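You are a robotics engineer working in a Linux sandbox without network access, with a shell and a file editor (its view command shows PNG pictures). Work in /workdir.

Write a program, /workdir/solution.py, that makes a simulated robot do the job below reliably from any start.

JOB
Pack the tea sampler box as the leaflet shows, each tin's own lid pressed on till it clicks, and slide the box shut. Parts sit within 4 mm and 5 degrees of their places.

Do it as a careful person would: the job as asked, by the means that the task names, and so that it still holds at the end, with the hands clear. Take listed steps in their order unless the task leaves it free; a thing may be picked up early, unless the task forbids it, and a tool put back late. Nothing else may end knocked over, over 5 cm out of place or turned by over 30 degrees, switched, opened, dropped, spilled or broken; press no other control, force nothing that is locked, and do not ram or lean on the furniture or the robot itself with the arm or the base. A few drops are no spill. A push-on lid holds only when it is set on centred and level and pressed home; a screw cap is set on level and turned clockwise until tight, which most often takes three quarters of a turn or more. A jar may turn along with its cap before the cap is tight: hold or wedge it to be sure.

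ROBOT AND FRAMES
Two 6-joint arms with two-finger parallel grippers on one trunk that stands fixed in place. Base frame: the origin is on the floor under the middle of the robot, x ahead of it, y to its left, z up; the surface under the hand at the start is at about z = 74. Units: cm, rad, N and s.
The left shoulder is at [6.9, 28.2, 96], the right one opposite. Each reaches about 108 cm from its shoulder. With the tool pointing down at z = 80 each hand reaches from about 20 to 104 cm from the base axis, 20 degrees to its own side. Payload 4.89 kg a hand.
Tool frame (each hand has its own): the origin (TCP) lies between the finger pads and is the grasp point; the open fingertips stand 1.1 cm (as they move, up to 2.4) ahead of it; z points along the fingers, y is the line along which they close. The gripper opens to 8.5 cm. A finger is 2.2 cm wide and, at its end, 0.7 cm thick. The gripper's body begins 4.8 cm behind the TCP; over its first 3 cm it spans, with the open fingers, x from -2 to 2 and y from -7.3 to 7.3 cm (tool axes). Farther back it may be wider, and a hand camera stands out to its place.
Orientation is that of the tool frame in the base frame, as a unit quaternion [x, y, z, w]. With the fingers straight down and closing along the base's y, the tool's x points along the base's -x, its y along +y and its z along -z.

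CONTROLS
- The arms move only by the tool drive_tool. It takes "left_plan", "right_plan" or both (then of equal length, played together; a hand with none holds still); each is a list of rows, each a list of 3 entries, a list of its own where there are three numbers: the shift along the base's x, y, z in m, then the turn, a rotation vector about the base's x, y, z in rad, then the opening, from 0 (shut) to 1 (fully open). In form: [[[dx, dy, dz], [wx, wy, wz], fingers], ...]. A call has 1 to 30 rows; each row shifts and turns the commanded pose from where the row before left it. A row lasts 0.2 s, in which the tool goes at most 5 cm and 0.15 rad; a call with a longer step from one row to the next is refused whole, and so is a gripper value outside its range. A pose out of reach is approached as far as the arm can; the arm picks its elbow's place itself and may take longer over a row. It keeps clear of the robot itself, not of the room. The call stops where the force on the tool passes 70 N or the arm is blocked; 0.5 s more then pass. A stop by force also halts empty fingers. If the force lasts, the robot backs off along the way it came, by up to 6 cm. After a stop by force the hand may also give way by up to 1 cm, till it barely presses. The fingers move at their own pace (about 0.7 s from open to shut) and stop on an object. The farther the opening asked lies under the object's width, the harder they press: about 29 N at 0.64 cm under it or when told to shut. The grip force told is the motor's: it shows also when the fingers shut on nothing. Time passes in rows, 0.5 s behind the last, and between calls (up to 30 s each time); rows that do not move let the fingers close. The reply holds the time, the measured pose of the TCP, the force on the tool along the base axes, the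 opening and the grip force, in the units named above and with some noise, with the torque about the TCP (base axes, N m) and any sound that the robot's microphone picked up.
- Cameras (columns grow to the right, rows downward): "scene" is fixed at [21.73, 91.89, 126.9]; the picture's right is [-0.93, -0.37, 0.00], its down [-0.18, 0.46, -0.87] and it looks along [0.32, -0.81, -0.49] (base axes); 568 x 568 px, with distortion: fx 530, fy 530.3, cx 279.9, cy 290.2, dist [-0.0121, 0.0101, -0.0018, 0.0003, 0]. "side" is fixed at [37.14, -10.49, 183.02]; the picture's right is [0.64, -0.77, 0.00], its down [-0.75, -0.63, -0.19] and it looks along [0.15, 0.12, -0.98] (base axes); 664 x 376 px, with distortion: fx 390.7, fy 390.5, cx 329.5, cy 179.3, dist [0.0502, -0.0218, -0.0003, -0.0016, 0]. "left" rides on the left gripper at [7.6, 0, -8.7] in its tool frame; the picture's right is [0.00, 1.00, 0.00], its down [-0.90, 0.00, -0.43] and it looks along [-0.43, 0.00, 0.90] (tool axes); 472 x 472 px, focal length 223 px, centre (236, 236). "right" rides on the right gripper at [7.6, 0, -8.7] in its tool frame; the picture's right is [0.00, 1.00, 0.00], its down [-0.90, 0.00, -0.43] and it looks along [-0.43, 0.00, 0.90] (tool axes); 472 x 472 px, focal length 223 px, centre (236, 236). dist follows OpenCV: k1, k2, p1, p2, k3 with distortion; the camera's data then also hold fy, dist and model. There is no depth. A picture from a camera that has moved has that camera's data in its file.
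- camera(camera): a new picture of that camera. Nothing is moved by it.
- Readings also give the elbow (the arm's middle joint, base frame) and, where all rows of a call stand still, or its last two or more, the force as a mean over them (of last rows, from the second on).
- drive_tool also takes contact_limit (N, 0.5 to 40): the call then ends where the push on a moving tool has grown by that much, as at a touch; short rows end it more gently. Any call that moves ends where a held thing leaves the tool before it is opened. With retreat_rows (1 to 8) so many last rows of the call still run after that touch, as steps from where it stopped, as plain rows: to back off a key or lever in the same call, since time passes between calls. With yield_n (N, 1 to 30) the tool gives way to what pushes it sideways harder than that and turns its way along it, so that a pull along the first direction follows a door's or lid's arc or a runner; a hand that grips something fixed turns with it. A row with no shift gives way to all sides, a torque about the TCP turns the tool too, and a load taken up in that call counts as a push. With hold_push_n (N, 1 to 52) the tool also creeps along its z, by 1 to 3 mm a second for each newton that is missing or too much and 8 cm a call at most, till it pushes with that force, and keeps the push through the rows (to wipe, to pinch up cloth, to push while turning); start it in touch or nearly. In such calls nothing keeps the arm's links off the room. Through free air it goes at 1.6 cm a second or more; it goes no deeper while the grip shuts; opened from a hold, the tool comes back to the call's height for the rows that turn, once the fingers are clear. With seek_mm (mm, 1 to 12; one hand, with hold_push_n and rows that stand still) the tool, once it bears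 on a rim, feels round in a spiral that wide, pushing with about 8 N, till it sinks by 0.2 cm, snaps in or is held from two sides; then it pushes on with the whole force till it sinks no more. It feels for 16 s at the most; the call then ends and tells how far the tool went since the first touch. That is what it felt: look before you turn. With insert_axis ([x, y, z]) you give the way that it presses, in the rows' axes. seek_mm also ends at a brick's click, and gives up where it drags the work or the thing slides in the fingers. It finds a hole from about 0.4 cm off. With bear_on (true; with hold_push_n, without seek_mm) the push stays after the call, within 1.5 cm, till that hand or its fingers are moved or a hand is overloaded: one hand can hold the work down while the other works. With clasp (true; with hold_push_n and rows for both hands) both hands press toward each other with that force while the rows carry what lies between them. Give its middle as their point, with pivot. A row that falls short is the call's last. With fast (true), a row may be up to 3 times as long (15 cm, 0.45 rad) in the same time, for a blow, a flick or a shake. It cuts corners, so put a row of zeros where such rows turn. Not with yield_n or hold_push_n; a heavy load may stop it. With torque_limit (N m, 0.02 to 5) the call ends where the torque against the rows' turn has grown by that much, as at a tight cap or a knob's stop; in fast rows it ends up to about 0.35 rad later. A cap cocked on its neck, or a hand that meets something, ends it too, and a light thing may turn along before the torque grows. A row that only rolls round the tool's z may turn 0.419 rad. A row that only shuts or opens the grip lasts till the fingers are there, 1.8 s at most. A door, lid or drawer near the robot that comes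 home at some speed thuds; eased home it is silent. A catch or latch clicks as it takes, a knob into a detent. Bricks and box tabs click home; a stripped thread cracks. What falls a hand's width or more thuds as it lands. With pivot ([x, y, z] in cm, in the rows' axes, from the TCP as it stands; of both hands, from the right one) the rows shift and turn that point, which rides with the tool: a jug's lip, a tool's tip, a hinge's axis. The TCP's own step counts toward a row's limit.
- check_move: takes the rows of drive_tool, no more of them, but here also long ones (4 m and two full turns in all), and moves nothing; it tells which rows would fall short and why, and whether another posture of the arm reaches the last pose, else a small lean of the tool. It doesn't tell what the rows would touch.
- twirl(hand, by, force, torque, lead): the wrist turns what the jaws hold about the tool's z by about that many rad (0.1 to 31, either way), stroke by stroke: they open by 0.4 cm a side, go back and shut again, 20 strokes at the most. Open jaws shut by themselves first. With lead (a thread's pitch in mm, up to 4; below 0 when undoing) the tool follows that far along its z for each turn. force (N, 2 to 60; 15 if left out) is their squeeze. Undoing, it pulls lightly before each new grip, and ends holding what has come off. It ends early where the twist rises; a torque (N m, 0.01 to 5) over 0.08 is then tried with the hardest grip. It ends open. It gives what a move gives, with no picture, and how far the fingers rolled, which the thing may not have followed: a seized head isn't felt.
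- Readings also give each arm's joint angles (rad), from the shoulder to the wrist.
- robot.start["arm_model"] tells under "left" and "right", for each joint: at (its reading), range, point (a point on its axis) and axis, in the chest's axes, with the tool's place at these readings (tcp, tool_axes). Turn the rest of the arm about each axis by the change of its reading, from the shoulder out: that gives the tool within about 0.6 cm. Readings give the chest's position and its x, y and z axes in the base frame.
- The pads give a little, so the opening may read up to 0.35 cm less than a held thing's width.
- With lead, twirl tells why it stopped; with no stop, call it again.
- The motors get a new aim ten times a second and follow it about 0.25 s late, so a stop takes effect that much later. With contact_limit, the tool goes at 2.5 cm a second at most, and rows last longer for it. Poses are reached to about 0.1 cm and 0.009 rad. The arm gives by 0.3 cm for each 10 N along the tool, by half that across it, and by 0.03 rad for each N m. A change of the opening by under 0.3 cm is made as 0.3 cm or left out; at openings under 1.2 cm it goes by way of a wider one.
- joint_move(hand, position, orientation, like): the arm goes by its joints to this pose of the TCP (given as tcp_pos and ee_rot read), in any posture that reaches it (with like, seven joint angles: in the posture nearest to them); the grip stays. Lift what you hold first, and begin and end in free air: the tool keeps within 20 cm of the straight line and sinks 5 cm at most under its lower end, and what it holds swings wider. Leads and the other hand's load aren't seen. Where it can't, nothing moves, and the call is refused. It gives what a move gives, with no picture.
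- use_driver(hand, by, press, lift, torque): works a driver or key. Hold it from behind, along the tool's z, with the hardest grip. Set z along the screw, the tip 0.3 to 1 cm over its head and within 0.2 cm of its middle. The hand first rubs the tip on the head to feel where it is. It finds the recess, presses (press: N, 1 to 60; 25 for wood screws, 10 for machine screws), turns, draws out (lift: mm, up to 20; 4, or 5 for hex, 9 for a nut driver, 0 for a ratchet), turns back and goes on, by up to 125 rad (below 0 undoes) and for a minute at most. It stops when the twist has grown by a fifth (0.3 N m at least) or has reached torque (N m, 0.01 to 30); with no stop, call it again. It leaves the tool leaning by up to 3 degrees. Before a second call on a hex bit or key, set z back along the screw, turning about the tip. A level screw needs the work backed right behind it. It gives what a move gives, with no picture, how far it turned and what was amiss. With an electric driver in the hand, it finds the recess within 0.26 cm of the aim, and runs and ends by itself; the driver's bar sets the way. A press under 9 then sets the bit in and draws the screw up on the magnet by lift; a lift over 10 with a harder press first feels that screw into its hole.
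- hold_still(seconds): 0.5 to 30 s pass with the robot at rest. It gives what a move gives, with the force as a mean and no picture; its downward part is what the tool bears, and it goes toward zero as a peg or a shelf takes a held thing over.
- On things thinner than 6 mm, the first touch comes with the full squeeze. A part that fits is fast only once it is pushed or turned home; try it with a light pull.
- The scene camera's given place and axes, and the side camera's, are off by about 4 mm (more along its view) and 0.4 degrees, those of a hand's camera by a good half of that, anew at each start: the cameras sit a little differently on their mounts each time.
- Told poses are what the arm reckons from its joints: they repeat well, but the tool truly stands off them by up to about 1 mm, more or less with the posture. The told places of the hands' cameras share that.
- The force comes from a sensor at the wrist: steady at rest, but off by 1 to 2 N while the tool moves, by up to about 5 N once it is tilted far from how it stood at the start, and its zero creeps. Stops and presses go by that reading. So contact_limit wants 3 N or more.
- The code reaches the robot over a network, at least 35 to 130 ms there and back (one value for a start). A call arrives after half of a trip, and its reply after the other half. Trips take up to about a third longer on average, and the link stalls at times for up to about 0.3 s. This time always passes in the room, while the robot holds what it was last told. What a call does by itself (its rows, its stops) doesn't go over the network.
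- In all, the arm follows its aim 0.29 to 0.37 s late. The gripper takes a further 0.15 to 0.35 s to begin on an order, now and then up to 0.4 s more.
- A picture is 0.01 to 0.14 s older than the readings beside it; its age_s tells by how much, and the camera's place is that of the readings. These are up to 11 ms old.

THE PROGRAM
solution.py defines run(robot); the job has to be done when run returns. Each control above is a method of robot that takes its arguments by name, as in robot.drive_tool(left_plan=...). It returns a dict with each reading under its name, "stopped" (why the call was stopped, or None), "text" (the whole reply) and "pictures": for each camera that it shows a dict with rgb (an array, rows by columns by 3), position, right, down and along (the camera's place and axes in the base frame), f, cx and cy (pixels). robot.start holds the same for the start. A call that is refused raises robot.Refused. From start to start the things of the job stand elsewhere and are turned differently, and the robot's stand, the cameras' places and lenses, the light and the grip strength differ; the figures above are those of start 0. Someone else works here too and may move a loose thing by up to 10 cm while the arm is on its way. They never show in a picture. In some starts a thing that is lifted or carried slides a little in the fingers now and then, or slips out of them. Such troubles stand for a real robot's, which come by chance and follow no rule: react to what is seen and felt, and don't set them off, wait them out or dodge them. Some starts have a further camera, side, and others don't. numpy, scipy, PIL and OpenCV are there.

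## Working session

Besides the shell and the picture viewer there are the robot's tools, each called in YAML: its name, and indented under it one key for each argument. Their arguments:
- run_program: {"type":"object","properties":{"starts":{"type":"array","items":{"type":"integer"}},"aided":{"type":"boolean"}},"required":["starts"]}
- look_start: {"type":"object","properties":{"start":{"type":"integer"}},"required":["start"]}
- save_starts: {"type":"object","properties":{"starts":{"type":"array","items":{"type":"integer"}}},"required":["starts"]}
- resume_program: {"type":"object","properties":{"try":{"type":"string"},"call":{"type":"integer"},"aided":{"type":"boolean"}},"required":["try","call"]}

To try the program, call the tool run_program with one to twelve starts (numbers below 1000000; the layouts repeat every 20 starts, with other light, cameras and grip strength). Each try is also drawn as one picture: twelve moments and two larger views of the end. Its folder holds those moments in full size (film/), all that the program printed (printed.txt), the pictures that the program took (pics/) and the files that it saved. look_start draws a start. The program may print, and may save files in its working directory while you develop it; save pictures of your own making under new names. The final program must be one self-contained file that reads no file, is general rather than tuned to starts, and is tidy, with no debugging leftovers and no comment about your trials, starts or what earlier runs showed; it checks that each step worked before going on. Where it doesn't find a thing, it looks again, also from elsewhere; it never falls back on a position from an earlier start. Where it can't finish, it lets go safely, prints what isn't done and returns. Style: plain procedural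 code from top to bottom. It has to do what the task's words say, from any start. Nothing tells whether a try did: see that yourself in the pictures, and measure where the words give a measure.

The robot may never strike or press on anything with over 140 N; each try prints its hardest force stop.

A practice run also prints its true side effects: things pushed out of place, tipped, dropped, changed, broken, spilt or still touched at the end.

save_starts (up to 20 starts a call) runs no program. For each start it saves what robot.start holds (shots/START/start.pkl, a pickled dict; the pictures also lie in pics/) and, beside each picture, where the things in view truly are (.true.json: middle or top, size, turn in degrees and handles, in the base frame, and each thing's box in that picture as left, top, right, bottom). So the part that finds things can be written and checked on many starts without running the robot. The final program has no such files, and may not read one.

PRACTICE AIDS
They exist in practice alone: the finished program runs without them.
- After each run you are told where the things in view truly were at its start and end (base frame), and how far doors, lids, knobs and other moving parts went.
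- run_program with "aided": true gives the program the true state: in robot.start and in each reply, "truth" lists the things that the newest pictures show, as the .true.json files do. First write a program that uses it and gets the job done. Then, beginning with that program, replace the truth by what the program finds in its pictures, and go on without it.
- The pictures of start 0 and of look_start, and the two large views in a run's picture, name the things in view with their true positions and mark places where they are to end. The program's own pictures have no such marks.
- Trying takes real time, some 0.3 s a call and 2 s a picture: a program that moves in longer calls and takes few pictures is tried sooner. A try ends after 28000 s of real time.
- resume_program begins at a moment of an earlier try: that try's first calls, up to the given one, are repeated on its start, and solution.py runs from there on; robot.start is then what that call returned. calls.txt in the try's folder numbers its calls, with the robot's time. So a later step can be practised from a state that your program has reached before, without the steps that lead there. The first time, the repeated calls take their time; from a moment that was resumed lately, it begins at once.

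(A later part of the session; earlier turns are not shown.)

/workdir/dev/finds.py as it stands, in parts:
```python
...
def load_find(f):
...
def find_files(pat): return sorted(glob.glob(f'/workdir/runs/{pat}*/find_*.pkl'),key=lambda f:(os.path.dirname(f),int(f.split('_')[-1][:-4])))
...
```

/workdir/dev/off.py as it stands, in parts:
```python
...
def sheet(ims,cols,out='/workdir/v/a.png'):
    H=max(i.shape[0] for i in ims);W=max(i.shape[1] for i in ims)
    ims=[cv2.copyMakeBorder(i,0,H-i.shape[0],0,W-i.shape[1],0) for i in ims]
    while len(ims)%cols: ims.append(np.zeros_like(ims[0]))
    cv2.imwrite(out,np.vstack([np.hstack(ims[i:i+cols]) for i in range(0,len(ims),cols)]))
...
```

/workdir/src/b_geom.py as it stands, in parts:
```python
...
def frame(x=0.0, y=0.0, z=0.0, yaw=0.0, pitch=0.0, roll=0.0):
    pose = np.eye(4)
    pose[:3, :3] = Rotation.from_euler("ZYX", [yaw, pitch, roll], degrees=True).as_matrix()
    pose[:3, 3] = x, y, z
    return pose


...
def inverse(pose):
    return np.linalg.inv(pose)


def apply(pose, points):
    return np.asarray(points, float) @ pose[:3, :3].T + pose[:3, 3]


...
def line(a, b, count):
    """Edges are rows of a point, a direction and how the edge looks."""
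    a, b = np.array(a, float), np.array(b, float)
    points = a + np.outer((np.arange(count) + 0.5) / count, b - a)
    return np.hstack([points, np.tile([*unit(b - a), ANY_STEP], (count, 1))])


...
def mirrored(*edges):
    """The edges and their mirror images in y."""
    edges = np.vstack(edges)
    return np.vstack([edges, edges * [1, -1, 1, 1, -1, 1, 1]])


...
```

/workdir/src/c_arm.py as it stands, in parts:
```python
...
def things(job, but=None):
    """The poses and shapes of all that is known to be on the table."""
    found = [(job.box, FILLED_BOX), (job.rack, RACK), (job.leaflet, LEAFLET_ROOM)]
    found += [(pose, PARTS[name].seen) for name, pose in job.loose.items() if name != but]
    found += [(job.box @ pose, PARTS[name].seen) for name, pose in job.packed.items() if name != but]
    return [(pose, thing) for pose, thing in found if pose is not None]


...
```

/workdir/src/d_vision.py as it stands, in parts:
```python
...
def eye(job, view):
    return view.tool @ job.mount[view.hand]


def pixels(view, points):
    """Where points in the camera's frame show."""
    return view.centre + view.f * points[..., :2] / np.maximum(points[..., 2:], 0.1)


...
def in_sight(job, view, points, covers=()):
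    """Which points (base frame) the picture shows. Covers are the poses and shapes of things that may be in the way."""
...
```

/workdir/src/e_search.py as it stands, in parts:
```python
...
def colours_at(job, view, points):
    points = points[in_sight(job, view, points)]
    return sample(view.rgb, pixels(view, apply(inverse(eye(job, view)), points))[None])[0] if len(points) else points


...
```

run_program:
  starts: [66,70,72,73,74,75,76,78]
  aided: true

```text
start 66: the program ran to its end; ended at 2261 s after 1400 calls; force stops 0; side effects: none; picture: runs/024_start66/film.png
truly, at the start (base frame, cm): sampler box middle [77.2, 4.7, 77.1], turned -91.0 degrees; long divider middle [65.8, -26.3, 76.4], turned -89.0 degrees; short divider middle [53.8, -26.4, 76.4], turned -89.0 degrees; short divider middle [57.8, -26.3, 76.4], turned -89.0 degrees; short divider middle [61.8, -26.3, 76.4], turned -89.0 degrees; rooibos tin middle [93.3, 48.7, 75.9], turned -110.0 degrees; mint tin middle [76.4, 32.7, 75.9], turned -173.0 degrees; hibiscus tin middle [49.4, 26.9, 75.9], turned -83.0 degrees; blue pea tin middle [67.7, 54.6, 75.9], turned 50.0 degrees; fennel tin middle [83.7, 38.0, 75.9], turned 20.0 degrees; cacao tin middle [60.8, 27.9, 75.9], turned 170.0 degrees; caddy scoop middle [77.0, -17.8, 74.9], turned -19.0 degrees; sliding lid middle [55.3, 0.7, 74.9], turned 80.0 degrees; rooibos lid middle [51.4, 35.3, 74.6], turned -106.0 degrees; mint lid middle [66.9, 41.9, 74.6], turned -151.0 degrees; hibiscus lid middle [58.5, 49.2, 74.6], turned 99.0 degrees
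truly, at the end (base frame, cm): sampler box middle [76.9, 5.8, 77.1], turned -91.0 degrees; long divider middle [77.0, 7.5, 76.4], turned -91.0 degrees; short divider middle [76.8, -0.6, 76.4], turned 179.0 degrees; short divider middle [76.9, 5.2, 76.4], turned 180.0 degrees; short divider middle [77.0, 11.0, 76.4], turned 179.0 degrees; rooibos tin middle [79.9, 13.9, 76.5], turned -68.0 degrees; mint tin middle [79.9, 8.0, 76.5], turned -172.0 degrees; hibiscus tin middle [79.9, 2.2, 76.5], turned -82.0 degrees; blue pea tin middle [74.2, 14.0, 76.5], turned 4.0 degrees; fennel tin middle [74.1, 8.1, 76.5], turned 21.0 degrees; cacao tin middle [74.1, 2.2, 76.5], turned 170.0 degrees; caddy scoop middle [76.7, -3.5, 75.8], turned 7.0 degrees; sliding lid middle [55.3, 0.7, 74.9], turned 80.0 degrees; rooibos lid middle [79.9, 13.9, 78.2], turned -60.0 degrees; mint lid middle [79.9, 8.0, 78.2], turned -153.0 degrees; hibiscus lid middle [79.9, 2.2, 78.2], turned 101.0 degrees
Trying again: the scoop slipped out of the fingers.
Trying again: the right hand cannot reach its goal.
Trying again: the fingers missed the scoop.
^^^^^
KeyboardInterrupt: too many calls

calls 1401 clock 2260.8
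off: cactin 0.30 cadoop 0.11

start 70: the program ran to its end; ended at 939 s after 594 calls; force stops 0; side effects: none; picture: runs/024_start70/film.png
truly, at the start (base frame, cm): sampler box middle [61.7, 3.1, 77.1], turned 88.0 degrees; long divider middle [60.6, -21.4, 76.4], turned -106.0 degrees; short divider middle [49.1, -18.0, 76.4], turned -106.0 degrees; short divider middle [52.9, -19.1, 76.4], turned -106.0 degrees; short divider middle [56.8, -20.2, 76.4], turned -106.0 degrees; rooibos tin middle [64.1, 41.8, 75.9], turned 73.0 degrees; mint tin middle [75.2, 27.0, 75.9], turned 165.0 degrees; hibiscus tin middle [76.4, 35.0, 75.9], turned -151.0 degrees; blue pea tin middle [76.0, 8.1, 75.9], turned -87.0 degrees; fennel tin middle [59.6, 51.8, 75.9], turned 138.0 degrees; cacao tin middle [72.3, 43.2, 75.9], turned -110.0 degrees; caddy scoop middle [44.4, -33.4, 74.9], turned -52.0 degrees; sliding lid middle [45.4, 4.0, 74.9], turned -90.0 degrees; rooibos lid middle [58.5, 21.7, 74.6], turned 53.0 degrees; mint lid middle [46.2, 22.6, 74.6], turned 93.0 degrees; hibiscus lid middle [52.5, 30.5, 74.6], turned 166.0 degrees
truly, at the end (base frame, cm): sampler box middle [61.8, 2.7, 77.1], turned 88.0 degrees; long divider middle [61.8, 1.0, 76.4], turned 89.0 degrees; short divider middle [62.0, 9.0, 76.4], turned 178.0 degrees; short divider middle [61.8, 3.2, 76.4], turned 178.0 degrees; short divider middle [61.7, -2.6, 76.4], turned 178.0 degrees; rooibos tin middle [58.8, -5.6, 76.5], turned 114.0 degrees; mint tin middle [58.9, 0.5, 76.5], turned 164.0 degrees; hibiscus tin middle [59.1, 6.3, 76.5], turned -154.0 degrees; blue pea tin middle [64.5, -5.5, 76.5], turned -131.0 degrees; fennel tin middle [64.6, 0.1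, 76.5], turned 134.0 degrees; cacao tin middle [64.8, 6.1, 76.5], turned -113.0 degrees; caddy scoop middle [62.0, 12.1, 75.5], turned 88.0 degrees; sliding lid middle [61.9, 2.9, 80.1], turned 88.0 degrees; rooibos lid middle [58.8, -5.6, 78.2], turned -176.0 degrees; mint lid middle [58.9, 0.5, 78.2], turned 92.0 degrees; hibiscus lid middle [59.1, 6.3, 78.2], turned 163.0 degrees
Trying again: the fingers missed the sliding lid.
The box is packed and shut.
calls 594 clock 939.4
off: rootin 0.28 roolid 0.28

start 72: the program ran to its end; ended at 895 s after 563 calls; force stops 0; side effects: none; picture: runs/024_start72/film.png
truly, at the start (base frame, cm): sampler box middle [61.4, 1.6, 77.1], turned -81.0 degrees; long divider middle [55.5, -33.1, 76.4], turned -89.0 degrees; short divider middle [43.5, -33.2, 76.4], turned -89.0 degrees; short divider middle [47.5, -33.2, 76.4], turned -89.0 degrees; short divider middle [51.5, -33.1, 76.4], turned -89.0 degrees; rooibos tin middle [55.1, 31.1, 75.9], turned -16.0 degrees; mint tin middle [83.1, 25.0, 75.9], turned -95.0 degrees; hibiscus tin middle [75.5, 11.0, 75.9], turned -105.0 degrees; blue pea tin middle [65.3, 21.5, 75.9], turned 73.0 degrees; fennel tin middle [53.3, 22.3, 75.9], turned 177.0 degrees; cacao tin middle [65.8, 31.1, 75.9], turned -125.0 degrees; caddy scoop middle [66.4, -25.5, 74.9], turned -23.0 degrees; sliding lid middle [44.6, -11.4, 74.9], turned -85.0 degrees; rooibos lid middle [50.5, 40.4, 74.6], turned 118.0 degrees; mint lid middle [46.2, 9.1, 74.6], turned -109.0 degrees; hibiscus lid middle [40.6, 36.8, 74.6], turned 177.0 degrees
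truly, at the end (base frame, cm): sampler box middle [61.2, 2.2, 77.1], turned -80.0 degrees; long divider middle [61.0, 3.8, 76.4], turned -80.0 degrees; short divider middle [62.3, -4.0, 76.4], turned 10.0 degrees; short divider middle [61.4, 1.7, 76.4], turned 10.0 degrees; short divider middle [60.4, 7.4, 76.4], turned 10.0 degrees; rooibos tin middle [62.7, 10.9, 76.5], turned -12.0 degrees; mint tin middle [63.8, 5.0, 76.5], turned -88.0 degrees; hibiscus tin middle [64.8, -0.9, 76.5], turned -92.0 degrees; blue pea tin middle [57.0, 9.9, 76.5], turned 41.0 degrees; fennel tin middle [58.0, 4.0, 76.5], turned -174.0 degrees; cacao tin middle [59.0, -1.7, 76.5], turned -116.0 degrees; caddy scoop middle [62.8, -7.1, 75.5], turned -80.0 degrees; sliding lid middle [61.3, 2.0, 80.1], turned -80.0 degrees; rooibos lid middle [62.7, 10.9, 78.2], turned 171.0 degrees; mint lid middle [63.8, 5.0, 78.2], turned -99.0 degrees; hibiscus lid middle [64.8, -0.9, 78.2], turned -173.0 degrees
Trying again: the fingers missed the rooibos tin.
The box is packed and shut.
calls 563 clock 895.1
off: hibtin 0.30 hiblid 0.30

start 73: the program ran to its end; ended at 976 s after 653 calls; force stops 0; side effects: none; picture: runs/024_start73/film.png
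truly, at the start (base frame, cm): sampler box middle [70.5, 5.3, 77.1], turned -92.0 degrees; long divider middle [65.5, -26.2, 76.4], turned -89.0 degrees; short divider middle [53.5, -26.4, 76.4], turned -89.0 degrees; short divider middle [57.5, -26.3, 76.4], turned -89.0 degrees; short divider middle [61.5, -26.2, 76.4], turned -89.0 degrees; rooibos tin middle [70.1, 27.4, 75.9], turned -174.0 degrees; mint tin middle [85.1, 48.7, 75.9], turned -145.0 degrees; hibiscus tin middle [84.0, 36.1, 75.9], turned -70.0 degrees; blue pea tin middle [66.1, 37.7, 75.9], turned -96.0 degrees; fennel tin middle [81.6, 9.8, 75.9], turned -79.0 degrees; cacao tin middle [51.0, 30.7, 75.9], turned -64.0 degrees; caddy scoop middle [81.1, -18.6, 74.9], turned 69.0 degrees; sliding lid middle [53.2, 1.4, 74.9], turned -89.0 degrees; rooibos lid middle [74.8, 36.2, 74.6], turned 69.0 degrees; mint lid middle [59.4, 22.3, 74.6], turned -154.0 degrees; hibiscus lid middle [55.0, 44.7, 74.6], turned 50.0 degrees
truly, at the end (base frame, cm): sampler box middle [70.5, 5.7, 77.1], turned -92.0 degrees; long divider middle [70.6, 7.5, 76.4], turned -92.0 degrees; short divider middle [70.3, -0.6, 76.4], turned 178.0 degrees; short divider middle [70.5, 5.2, 76.4], turned 178.0 degrees; short divider middle [70.6, 11.0, 76.4], turned -2.0 degrees; rooibos tin middle [73.8, 13.9, 76.5], turned -130.0 degrees; mint tin middle [73.3, 8.1, 76.5], turned -147.0 degrees; hibiscus tin middle [73.4, 2.1, 76.5], turned -71.0 degrees; blue pea tin middle [68.0, 14.0, 76.5], turned -118.0 degrees; fennel tin middle [67.9, 8.3, 76.5], turned -83.0 degrees; cacao tin middle [67.5, 2.3, 76.5], turned -66.0 degrees; caddy scoop middle [70.2, -3.7, 75.5], turned -90.0 degrees; sliding lid middle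 [70.6, 5.6, 80.1], turned -92.0 degrees; rooibos lid middle [73.8, 13.9, 78.2], turned 113.0 degrees; mint lid middle [73.3, 8.1, 78.2], turned -156.0 degrees; hibiscus lid middle [73.4, 2.1, 78.2], turned 47.0 degrees
Trying again: the first short divider slipped out of the fingers.
Trying again: the fingers missed the blue pea tin.
The box is packed and shut.
calls 653 clock 976.2
off:

start 74: the program ran to its end; ended at 841 s after 516 calls; force stops 0; side effects: none; picture: runs/024_start74/film.png
truly, at the start (base frame, cm): sampler box middle [61.6, -10.8, 77.1], turned -85.0 degrees; long divider middle [55.0, -39.0, 76.4], turned -81.0 degrees; short divider middle [43.2, -40.9, 76.4], turned -81.0 degrees; short divider middle [47.1, -40.3, 76.4], turned -81.0 degrees; short divider middle [51.1, -39.6, 76.4], turned -81.0 degrees; rooibos tin middle [70.2, 10.8, 75.9], turned 72.0 degrees; mint tin middle [49.7, 19.5, 75.9], turned 9.0 degrees; hibiscus tin middle [51.7, 6.4, 75.9], turned 111.0 degrees; blue pea tin middle [66.7, 33.1, 75.9], turned -137.0 degrees; fennel tin middle [48.2, 28.5, 75.9], turned -6.0 degrees; cacao tin middle [61.3, 9.4, 75.9], turned -162.0 degrees; caddy scoop middle [56.4, -26.7, 74.9], turned -87.0 degrees; sliding lid middle [45.6, -10.0, 74.9], turned 88.0 degrees; rooibos lid middle [47.0, 39.6, 74.6], turned -73.0 degrees; mint lid middle [43.6, 7.5, 74.6], turned -90.0 degrees; hibiscus lid middle [41.0, 20.4, 74.6], turned 128.0 degrees
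truly, at the end (base frame, cm): sampler box middle [61.5, -10.5, 77.1], turned -85.0 degrees; long divider middle [61.4, -8.8, 76.4], turned -84.0 degrees; short divider middle [62.2, -16.7, 76.4], turned 6.0 degrees; short divider middle [61.6, -10.9, 76.4], turned 6.0 degrees; short divider middle [61.0, -5.2, 76.4], turned 6.0 degrees; rooibos tin middle [63.7, -2.1, 76.5], turned 121.0 degrees; mint tin middle [64.2, -7.8, 76.5], turned 14.0 degrees; hibiscus tin middle [64.7, -13.7, 76.5], turned 119.0 degrees; blue pea tin middle [57.8, -2.6, 76.5], turned -173.0 degrees; fennel tin middle [58.5, -8.4, 76.5], turned -3.0 degrees; cacao tin middle [58.9, -14.1, 76.5], turned -156.0 degrees; caddy scoop middle [62.5, -19.8, 75.5], turned -84.0 degrees; sliding lid middle [61.6, -10.6, 80.1], turned -85.0 degrees; rooibos lid middle [63.7, -2.1, 78.2], turned -26.0 degrees; mint lid middle [64.2, -7.8, 78.2], turned -84.0 degrees; hibiscus lid middle [64.7, -13.7, 78.2], turned 134.0 degrees
The box is packed and shut.
calls 516 clock 841.4
off:

start 75: the program ran to its end; ended at 1125 s after 707 calls; force stops 0; side effects: none; picture: runs/024_start75/film.png
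truly, at the start (base frame, cm): sampler box middle [65.0, -12.0, 77.1], turned -86.0 degrees; long divider middle [63.6, -42.5, 76.4], turned -105.0 degrees; short divider middle [52.0, -39.3, 76.4], turned -105.0 degrees; short divider middle [55.9, -40.4, 76.4], turned -105.0 degrees; short divider middle [59.8, -41.4, 76.4], turned -105.0 degrees; rooibos tin middle [78.4, 13.8, 75.9], turned -129.0 degrees; mint tin middle [58.7, 14.6, 75.9], turned -112.0 degrees; hibiscus tin middle [70.0, 11.4, 75.9], turned -112.0 degrees; blue pea tin middle [66.5, 26.1, 75.9], turned 99.0 degrees; fennel tin middle [84.6, 24.3, 75.9], turned -127.0 degrees; cacao tin middle [79.8, -0.5, 75.9], turned -59.0 degrees; caddy scoop middle [70.7, -32.9, 74.9], turned 14.0 degrees; sliding lid middle [49.2, -15.3, 74.9], turned 87.0 degrees; rooibos lid middle [57.6, 29.0, 74.6], turned 83.0 degrees; mint lid middle [51.9, 4.6, 74.6], turned -57.0 degrees; hibiscus lid middle [50.2, 19.2, 74.6], turned 65.0 degrees
truly, at the end (base frame, cm): sampler box middle [64.8, -11.5, 77.1], turned -86.0 degrees; long divider middle [64.6, -9.8, 76.4], turned -86.0 degrees; short divider middle [65.3, -17.8, 76.4], turned -176.0 degrees; short divider middle [64.8, -12.0, 76.4], turned -176.0 degrees; short divider middle [64.4, -6.2, 76.4], turned -176.0 degrees; rooibos tin middle [67.2, -2.9, 76.5], turned -84.0 degrees; mint tin middle [67.5, -8.9, 76.5], turned -111.0 degrees; hibiscus tin middle [67.9, -14.7, 76.5], turned -108.0 degrees; blue pea tin middle [61.4, -3.7, 76.5], turned 60.0 degrees; fennel tin middle [61.8, -9.3, 76.5], turned -141.0 degrees; cacao tin middle [62.1, -15.2, 76.5], turned -58.0 degrees; caddy scoop middle [65.4, -20.9, 75.5], turned -86.0 degrees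; sliding lid middle [64.8, -11.7, 80.1], turned -86.0 degrees; rooibos lid middle [67.2, -2.9, 78.2], turned 128.0 degrees; mint lid middle [67.5, -8.9, 78.2], turned -52.0 degrees; hibiscus lid middle [67.9, -14.7, 78.2], turned 61.0 degrees
Trying again: the fennel tin slipped out of the fingers.
Trying again: the fingers missed the fennel cap.
Trying again: the hibiscus cap slipped out of the fingers.
Trying again: the sliding lid slipped out of the fingers.
The box is packed and shut.
calls 707 clock 1125.1
off:

start 76: the program ran to its end; ended at 886 s after 536 calls; force stops 0; side effects: none; picture: runs/024_start76/film.png
truly, at the start (base frame, cm): sampler box middle [60.1, 3.7, 77.1], turned -90.0 degrees; long divider middle [52.2, -22.7, 76.4], turned -81.0 degrees; short divider middle [40.4, -24.5, 76.4], turned -81.0 degrees; short divider middle [44.3, -23.9, 76.4], turned -81.0 degrees; short divider middle [48.3, -23.2, 76.4], turned -81.0 degrees; rooibos tin middle [62.7, 34.6, 75.9], turned -51.0 degrees; mint tin middle [77.1, 34.2, 75.9], turned -53.0 degrees; hibiscus tin middle [76.4, 43.9, 75.9], turned -64.0 degrees; blue pea tin middle [53.5, 44.6, 75.9], turned -91.0 degrees; fennel tin middle [57.9, 52.5, 75.9], turned -119.0 degrees; cacao tin middle [62.7, 26.2, 75.9], turned -73.0 degrees; caddy scoop middle [63.6, -20.6, 74.9], turned 113.0 degrees; sliding lid middle [42.0, 5.0, 74.9], turned -90.0 degrees; rooibos lid middle [49.2, 51.3, 74.6], turned 175.0 degrees; mint lid middle [41.3, 23.2, 74.6], turned -6.0 degrees; hibiscus lid middle [40.4, 40.8, 74.6], turned -160.0 degrees
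truly, at the end (base frame, cm): sampler box middle [60.0, 4.3, 77.1], turned -90.0 degrees; long divider middle [60.0, 6.0, 76.4], turned -90.0 degrees; short divider middle [59.9, -2.0, 76.4], turned 0.0 degrees; short divider middle [60.0, 3.8, 76.4], turned 0.0 degrees; short divider middle [60.0, 9.6, 76.4], turned 0.0 degrees; rooibos tin middle [63.0, 12.7, 76.5], turned -3.0 degrees; mint tin middle [63.0, 6.7, 76.5], turned -53.0 degrees; hibiscus tin middle [62.9, 0.9, 76.5], turned -64.0 degrees; blue pea tin middle [57.2, 12.5, 76.5], turned -134.0 degrees; fennel tin middle [57.1, 7.0, 76.5], turned -118.0 degrees; cacao tin middle [57.1, 0.9, 76.5], turned -73.0 degrees; caddy scoop middle [60.0, -5.0, 75.5], turned -91.0 degrees; sliding lid middle [60.1, 4.1, 80.1], turned -90.0 degrees; rooibos lid middle [63.0, 12.7, 78.2], turned -139.0 degrees; mint lid middle [63.0, 6.7, 78.2], turned -8.0 degrees; hibiscus lid middle [62.9, 0.9, 78.2], turned -159.0 degrees
Trying again: the third short divider slipped out of the fingers.
The box is packed and shut.
calls 536 clock 885.8
off: fentin 0.30

start 78: the program ran to its end; ended at 801 s after 503 calls; force stops 0; side effects: none; picture: runs/024_start78/film.png
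truly, at the start (base frame, cm): sampler box middle [57.3, -5.9, 77.1], turned 91.0 degrees; long divider middle [49.4, -35.4, 76.4], turned -90.0 degrees; short divider middle [37.4, -35.4, 76.4], turned -90.0 degrees; short divider middle [41.4, -35.4, 76.4], turned -90.0 degrees; short divider middle [45.4, -35.4, 76.4], turned -90.0 degrees; rooibos tin middle [49.5, 19.6, 75.9], turned -74.0 degrees; mint tin middle [83.7, 20.5, 75.9], turned 1.0 degrees; hibiscus tin middle [52.9, 38.5, 75.9], turned -84.0 degrees; blue pea tin middle [69.6, 4.5, 75.9], turned 114.0 degrees; fennel tin middle [37.4, 16.6, 75.9], turned -173.0 degrees; cacao tin middle [61.3, 18.1, 75.9], turned 163.0 degrees; caddy scoop middle [63.7, -26.2, 74.9], turned 81.0 degrees; sliding lid middle [39.5, -13.9, 74.9], turned 83.0 degrees; rooibos lid middle [54.5, 10.6, 74.6], turned -103.0 degrees; mint lid middle [35.5, 3.0, 74.6], turned -169.0 degrees; hibiscus lid middle [60.2, 28.5, 74.6], turned -106.0 degrees
truly, at the end (base frame, cm): sampler box middle [57.2, -6.3, 77.1], turned 91.0 degrees; long divider middle [57.3, -8.0, 76.4], turned 91.0 degrees; short divider middle [57.2, 0.1, 76.4], turned 1.0 degrees; short divider middle [57.2, -5.8, 76.4], turned 1.0 degrees; short divider middle [57.3, -11.6, 76.4], turned 1.0 degrees; rooibos tin middle [54.5, -14.7, 76.5], turned -33.0 degrees; mint tin middle [54.4, -8.8, 76.5], turned 0.0 degrees; hibiscus tin middle [54.3, -3.0, 76.5], turned -81.0 degrees; blue pea tin middle [60.3, -14.4, 76.5], turned 75.0 degrees; fennel tin middle [60.1, -8.7, 76.5], turned -170.0 degrees; cacao tin middle [60.2, -2.9, 76.5], turned 164.0 degrees; caddy scoop middle [57.1, 3.1, 75.5], turned 91.0 degrees; sliding lid middle [57.2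, -6.1, 80.1], turned 91.0 degrees; rooibos lid middle [54.5, -14.7, 78.2], turned 26.0 degrees; mint lid middle [54.4, -8.8, 78.2], turned -79.0 degrees; hibiscus lid middle [54.3, -3.0, 78.2], turned -104.0 degrees
The box is packed and shut.
calls 503 clock 801.0
off:
```

```bash
cd /workdir; awk '/pack \[.scoop/{f=1} f' runs/024_start66/log.txt | cut -c1-170 | head -90
```

```text
#433 t=704 pack ['scoop']
  #436 spot SCOOP 0.88 [ 0.06 -0.04  0.    0.    0.    0.5 ]
  #439 r lim 5.0 box[24.6  -1.76  3.31] F[-0.1  0.2 -0.1] w0.81  
  #440 r fingers -0.45 -> 0.27 grip 25.8
  #441 r lim None box[ 7.96 -2.46 11.  ] F[-0.2 -0.4 -0.5] w0.0 row 16 (right hand): the held thing left the tool 
  #441 TROUBLE in put_in: the scoop slipped out of the fingers
#441 t=722 relocate ['scoop']
#441 t=722 survey []
  #445 TRUE caddy scoop (-0.10 -0.14 z1.8 t90 y97)
  box [77.29  4.83 74.  ] -91.4 lost {'scoop'}
  #491 refind_box FILLED_BOX 0.90 [ 0.03 -0.09  0.    0.    0.    0.03]
  #491 found 10s 0.27 base[77.33 -4.5  76.14] box[9.3  0.35 2.22] tilt 109 yaw -172
  #518 refind_box FILLED_BOX 0.89 [ 0.01 -0.01  0.    0.    0.    0.  ]
  #518 found 9s 0.39 base[76.87 -4.41 76.  ] box[ 9.2  -0.11  2.08] tilt 73 yaw -173
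  pinches 0 0s []
  pinches 0 0s []
  pinches 0 0s []
  pinches 0 0s []
  pinches 14 0s best -0.04 w1.2
  pinches 10 0s best -0.43 w1.2
#518 t=832 fetch_askew ['scoop']
  handover 0s ease -1.19 w1.2 pinch at [-3.5  -2.    0.85] z [-0.15  0.99  0.  ] meet [54.09 23.36 83.88]
  #525 TROUBLE in fetch_askew: the right hand cannot reach its goal
#525 t=853 relocate ['scoop']
#525 t=853 survey []
  #529 TRUE hibiscus tin (0.15 0.16 z2.5 t0); blue pea tin (0.05 0.06 z2.5 t0); cacao tin (0.25 0.16 z2.5 t0); caddy scoop (0.10 -0.04 z1.8 t90 y98)
  box [76.98  5.76 74.  ] -90.6 lost {'scoop'}
  #575 refind_box FILLED_BOX 0.91 [ 0.04 -0.07  0.    0.    0.   -0.05]
  #575 found 10s 0.24 base[ 88.84 -11.11  76.53] box[16.7  12.13  2.62] tilt 127 yaw 92
  #600 refind_box FILLED_BOX 0.87 [ 0.    0.    0.    0.    0.   -0.01]
  #600 found 10s 0.30 base[76.6  -3.48 75.73] box[ 9.2  -0.2   1.82] tilt 175 yaw -173
  #625 refind_box FILLED_BOX 0.93 [-0.07  0.07  0.    0.    0.    0.21]
  #625 found 9s 0.30 base[77.04 -3.79 75.96] box[9.57 0.12 1.97] tilt 108 yaw -174
  #652 refind_box FILLED_BOX 0.86 [ 0.05 -0.08  0.    0.    0.   -0.25]
  #652 found 9s 0.33 base[60.61 -0.67 74.93] box[  6.61 -16.22   1.02] tilt 84 yaw 80
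  #677 refind_box FILLED_BOX 0.90 [-0.1   0.09  0.    0.    0.    0.18]
  #677 found 9s 0.26 base[61.39  2.09 75.05] box[  3.89 -15.57   1.06] tilt 98 yaw 79
  #704 refind_box FILLED_BOX 0.91 [ 0.1  -0.1   0.    0.    0.   -0.07]
  #704 found 8s 0.24 base[ 89.28 -18.06  76.68] box[23.67 12.63  2.77] tilt 63 yaw 99
  #729 refind_box FILLED_BOX 1.00 [-0.16  0.04  0.    0.    0.    0.25]
  #729 found 7s 0.09 base[ 59.86 -20.92  75.21] box[ 26.92 -16.92   1.29] tilt 90 yaw -179
  #754 refind_box FILLED_BOX 0.89 [ 0.11  0.1   0.    0.    0.   -0.19]
  #754 found 8s 0.14 base[77.25 18.31 80.38] box[-12.53   0.09   6.38] tilt 135 yaw 178
  #781 refind_box FILLED_BOX 0.87 [-0.06  0.    0.    0.    0.    0.09]
  #781 found 9s 0.18 base[57.47 13.46 76.6 ] box[ -7.46 -19.63   2.61] tilt 132 yaw 173
  #808 refind_box FILLED_BOX 0.00 [ 0. -0.  0.  0.  0.  0.]
  #808 found 6s 0.33 base[48.84 -3.12 74.88] box[  9.19 -28.13   0.88] tilt 66 yaw 81
  #835 refind_box FILLED_BOX 1.00 [ 0.08 -0.26  0.    0.    0.   -0.06]
  #835 found 7s 0.28 base[49.34 -0.26 75.05] box[  6.27 -27.39   1.05] tilt 111 yaw -102
  #860 refind_box FILLED_BOX 0.00 [0. 0. 0. 0. 0. 0.]
  #860 found 7s 0.08 base[ 71.66 -53.39  75.2 ] box[59.19 -4.59  1.21] tilt 90 yaw -4
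  #885 refind_box FILLED_BOX 0.00 [0. 0. 0. 0. 0. 0.]
  #885 found 6s 0.07 base[ 50.96 -26.35  75.12] box[ 32.34 -25.54   1.13] tilt 68 yaw 95
  #910 refind_box FILLED_BOX 0.00 [0. 0. 0. 0. 0. 0.]
  #910 found 6s 0.12 base[ 70.17 -54.05  74.8 ] box[59.87 -6.07  0.81] tilt 180 yaw -4
  #935 refind_box FILLED_BOX 0.00 [0. 0. 0. 0. 0. 0.]
  #935 found 7s 0.07 base[53.2  13.74 75.3 ] box[ -7.77 -23.65   1.3 ] tilt 90 yaw 5
  #960 refind_box FILLED_BOX 0.00 [0. 0. 0. 0. 0. 0.]
  #960 found 7s -0.00 base[89.57 56.65 74.9 ] box[-51.    12.34   0.9 ] tilt 180 yaw -176
  #987 refind_box FILLED_BOX 1.00 [-0.05  0.21  0.    0.    0.   -0.57]
  #987 found 6s 0.08 base[46.44 50.96 75.3 ] box[-44.57 -31.39   1.3 ] tilt 90 yaw -90
  #1014 refind_box FILLED_BOX 0.00 [ 0.  0.  0.  0.  0. -0.]
  #1014 found 7s 0.14 base[ 51.75 -53.43  75.22] box[ 59.7  -24.12   1.23] tilt 90 yaw -177
  #1039 refind_box FILLED_BOX 0.00 [ 0.  0.  0.  0.  0. -0.]
  #1039 found 6s 0.03 base[43.66 35.41 75.25] box[-28.97 -33.89   1.25] tilt 90 yaw -89
  pinches 38 0s best 1.90 w1.8
  pinches 46 0s best 1.91 w1.8
#1039 t=1671 fetch_askew ['scoop']
  handover 0s ease 1.39 w1.2 pinch at [-3.65  2.02  0.85] z [-0.08 -1.    0.  ] meet [54.   24.64 83.96]
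  #1042 l lim 5.0 box[ 10.44 -17.14   2.95] F[-0.7 -0.1  1.9] w2.67 row 5 (left hand): TOUCH 
  #1043 TROUBLE in fetch_askew: the fingers missed the scoop
#1043 t=1687 relocate ['scoop']
#1043 t=1687 survey []
  box [77.03  5.76 74.  ] -90.6 lost {'scoop'}
  #1092 refind_box FILLED_BOX 0.88 [ 0.03 -0.12  0.    0.    0.   -0.02]
  #1092 found 10s 0.25 base[60.4  -2.81 74.89] box[  8.72 -16.41   0.98] tilt 95 yaw 79
  #1119 refind_box FILLED_BOX 0.81 [-0.    0.01  0.    0.    0.   -0.08]
  #1119 found 11s 0.26 base[60.51 -0.84 75.17] box[  6.77 -16.32   1.25] tilt 81 yaw -99
  #1144 refind_box FILLED_BOX 0.89 [-0.12  0.08  0.    0.    0.    0.16]
  #1144 found 10s 0.27 base[61.   -0.27 75.03] box[  6.27 -15.94   1.03] tilt 99 yaw 79
  #1169 refind_box FILLED_BOX 0.00 [0. 0. 0. 0. 0. 0.]
  #1169 found 7s 0.34 base[48.67 -4.   74.96] box[ 10.13 -28.23   0.96] tilt 67 yaw -101
  #1196 refind_box FILLED_BOX 1.00 [ 0.11 -0.24  0.    0.    0.   -0.06]
  #1196 found 9s 0.32 base[49.99  2.98 75.11] box[  3.05 -26.73   1.12] tilt 69 yaw -101
  #1221 refind_box FILLED_BOX 0.87 [ 0.03  0.16  0.    0.    0.   -0.07]
  #1221 found 9s 0.32 base[76.59 -3.49 75.77] box[ 9.21 -0.22  1.85] tilt 173 yaw -174
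  #1246 refind_box FILLED_BOX 0.94 [-0.07  0.07  0.    0.    0.    0.17]
  #1246 found 8s 0.27 base[77.09 -3.74 76.03] box[9.52 0.19 2.04] tilt 110 yaw -174
  #1273 refind_box FILLED_BOX 1.00 [-0.09 -0.05  0.    0.    0.   -0.01]
  #1273 found 8s 0.16 base[ 59.57 -20.93  75.22] box[ 26.96 -17.13   1.3 ] tilt 90 yaw -179
```

```bash
cd /workdir; cat dev/finds.py; python3 - <<'E'
exec(open('dev/finds.py').read())
job,views,name,place,t=load_find('runs/024_start66/find_491.pkl')
print(t)
ims=[]
for v in views:
    c=pixels(v,apply(inverse(eye(job,v)),np.array([t['centre']])))[0].astype(int)
    im=(255*(np.clip(v.rgb[:,:,::-1],0,255)/255)**.7).astype(np.uint8); im=cv2.copyMakeBorder(im,80,80,80,80,0)[c[1]:c[1]+160,c[0]:c[0]+160]
    ims.append(cv2.resize(im,None,fx=2.2,fy=2.2,interpolation=cv2.INTER_CUBIC))
sheet(ims,4)
E
```

```text
exec(open('/workdir/dev/off.py').read())
import time
def load_find(f):
    st,views,name,place=pickle.load(open(f,'rb')); job=SimpleNamespace(**st)
    for v in views: v.rgb=v.rgb.astype(np.float32)
    key='short divider' if 'short' in name else name.replace(' cap',' lid').replace('scoop','caddy scoop')
    c=[t for v in views for t in (getattr(v,'truth',None) or []) if t['name']==key]
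    others=[apply(p,PARTS[n].middle)[:2] for n,p in job.loose.items() if p is not None and n!=name and 'short' in n] if 'short' in name else []
    c=[t for t in c if all(np.hypot(*(np.array(t['centre'][:2])-o))>1.0 for o in others)] or c
    t=min(c,key=lambda t:np.hypot(*(np.array(t['centre'][:2])-place[:2,3]))) if c else None
    return job,views,name,place,t
def find_files(pat): return sorted(glob.glob(f'/workdir/runs/{pat}*/find_*.pkl'),key=lambda f:(os.path.dirname(f),int(f.split('_')[-1][:-4])))
def tag(f): return f.split('/')[-2][:3]+'/'+f.split('/')[-2].split('start')[1]+'/'+f.split('_')[-1][:-4]
MID={'tin':(0,0,1.95),'lid':(0,0,.9)}
def errs(name,pose,t):
    if pose is None or t is None: return None
    p=PARTS[name]; c=apply(pose,MID.get(p.kind,p.middle))
    return round(float(np.linalg.norm(c-t['centre'])),2), round(float(tilt_of(pose)-t.get('tilt',0)))
def tile(job,v,name,pose,point,text,half=None,size=260):
    half=half or {'long':110,'short':75,'lid':135,'scoop':65}.get(PARTS[name].kind,48)
    x,y=pixels(v,apply(inverse(eye(job,v)),point)).astype(int); x=int(np.clip(x,half,472-half)); y=int(np.clip(y,half,472-half))
    im=draw(job,v,[] if pose is None else [(PARTS[name].whole,pose)],size/2/half,(x-half,y-half,x+half,y+half))
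    cv2.putText(im,text,(2,12),0,.42,(0,0,255),1); return im
{'name': 'caddy scoop', 'centre': [76.9, -4.3, 75.8], 'size': [2.6, 9.6, 1.8], 'yaw': 6.0, 'tilt': 90, 'foot_top_z': [74.0, 77.7]}
```

View /workdir/v/a.png

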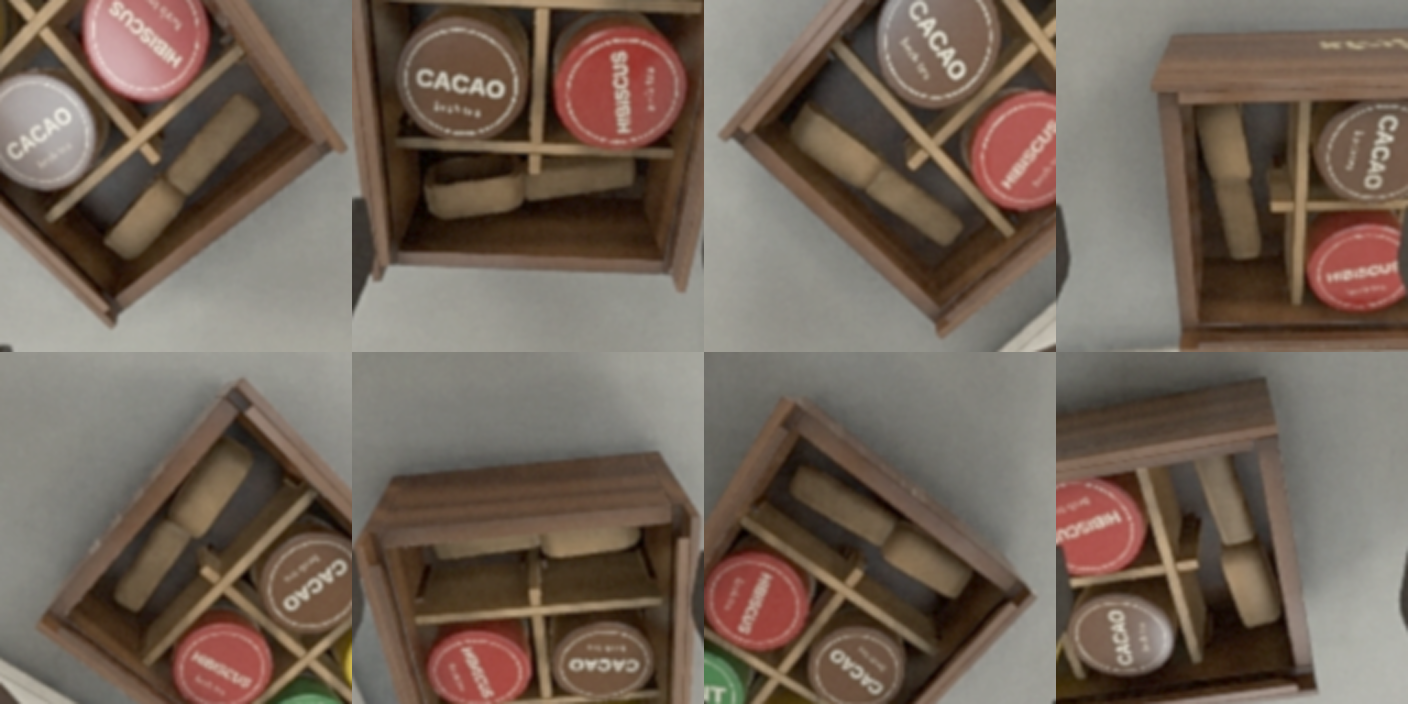

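```bash
cd /workdir; cat > t30.py <<'E'
exec(open('dev/finds.py').read())
rows={}
for f in find_files('02')[::3]+find_files('016'):
    job,views,name,place,t=load_find(f)
    def col(key,pose,pts,th):
        known=[(p,x) for p,x in things(job) ]
        for v in views:
            P=apply(pose,pts); P=P[in_sight(job,v,P,known)]
            if len(P)>2:
                c=np.median(colours_at(job,v,P),0)/job.grey[v.hand]+.03; rows.setdefault(key,[]).append([np.log(c[0]/c[1]),np.log(c[2]/c[1]),c[1]])
    col('box rim',job.box,line((-10,6,6.25),(10,6,6.25),10)[:,:3],0)
    col('box side',job.box,mirrored(line((-10,6.45,3),(10,6.45,3),10))[:,:3],0)
    col('box inside',job.box,mirrored(line((-10,5.55,4.6),(10,5.55,4.6),10))[:,:3],0)
    col('box floor',job.box,line((9,-4,.65),(9,4,.65),10)[:,:3],0) if name!='scoop' else 0
    col('rack',job.rack,line((0,-1,.65),(0,-3,.65),10)[:,:3],0)
    for n,p in job.loose.items():
        if n==name or p is None: continue
        if n=='scoop': col('scoop',p,line((-4,0,1.4),(0,0,1.4),8)[:,:3],0)
        if n=='sliding lid': col('lid',p,line((8,-4,.45),(8,4,.45),8)[:,:3],0)
        if 'divider' in n: col('div side',p,mirrored(line((-4,.25,2.8),(4,.25,2.8),8))[:,:3],0)
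    if 'long divider' in job.packed: col('div in box',job.box@job.packed['long divider'],mirrored(line((-8,.25,3),(8,.25,3),18))[:,:3],0)
    if name=='scoop' and t and 'start66' in f: col('scoop in box',frame(*t['centre'][:2],74,t['yaw']),line((-4,0,3),(-1,0,3),8)[:,:3],0)
for k,r in rows.items():
    r=np.array(r); print(k.ljust(14),len(r),*[np.percentile(r[:,i],[10,50,90]).round(2) for i in range(3)])
E
python3 t30.py
```

```text
box side       62 [0.08 0.16 0.24] [-0.26 -0.16 -0.05] [0.42 0.68 0.79]
box inside     69 [0.32 0.41 0.47] [-0.62 -0.47 -0.32] [0.18 0.26 0.33]
box floor      45 [0.12 0.18 0.37] [-0.29 -0.1  -0.05] [0.26 0.35 0.47]
rack           75 [0.21 0.23 0.26] [-0.32 -0.26 -0.23] [0.61 0.77 0.84]
div side       39 [0.25 0.3  0.36] [-0.49 -0.43 -0.33] [0.4  0.65 0.86]
scoop          26 [0.15 0.21 0.22] [-0.35 -0.33 -0.28] [0.99 1.08 1.21]
lid            87 [0.15 0.24 0.3 ] [-0.2  -0.12 -0.03] [0.53 0.63 0.83]
div in box     65 [0.24 0.28 0.36] [-0.56 -0.41 -0.29] [0.22 0.38 0.65]
box rim        55 [0.24 0.28 0.3 ] [-0.21 -0.18 -0.16] [0.44 0.53 0.58]
scoop in box   11 [0.2  0.22 0.22] [-0.32 -0.31 -0.28] [0.59 0.66 0.67]
```

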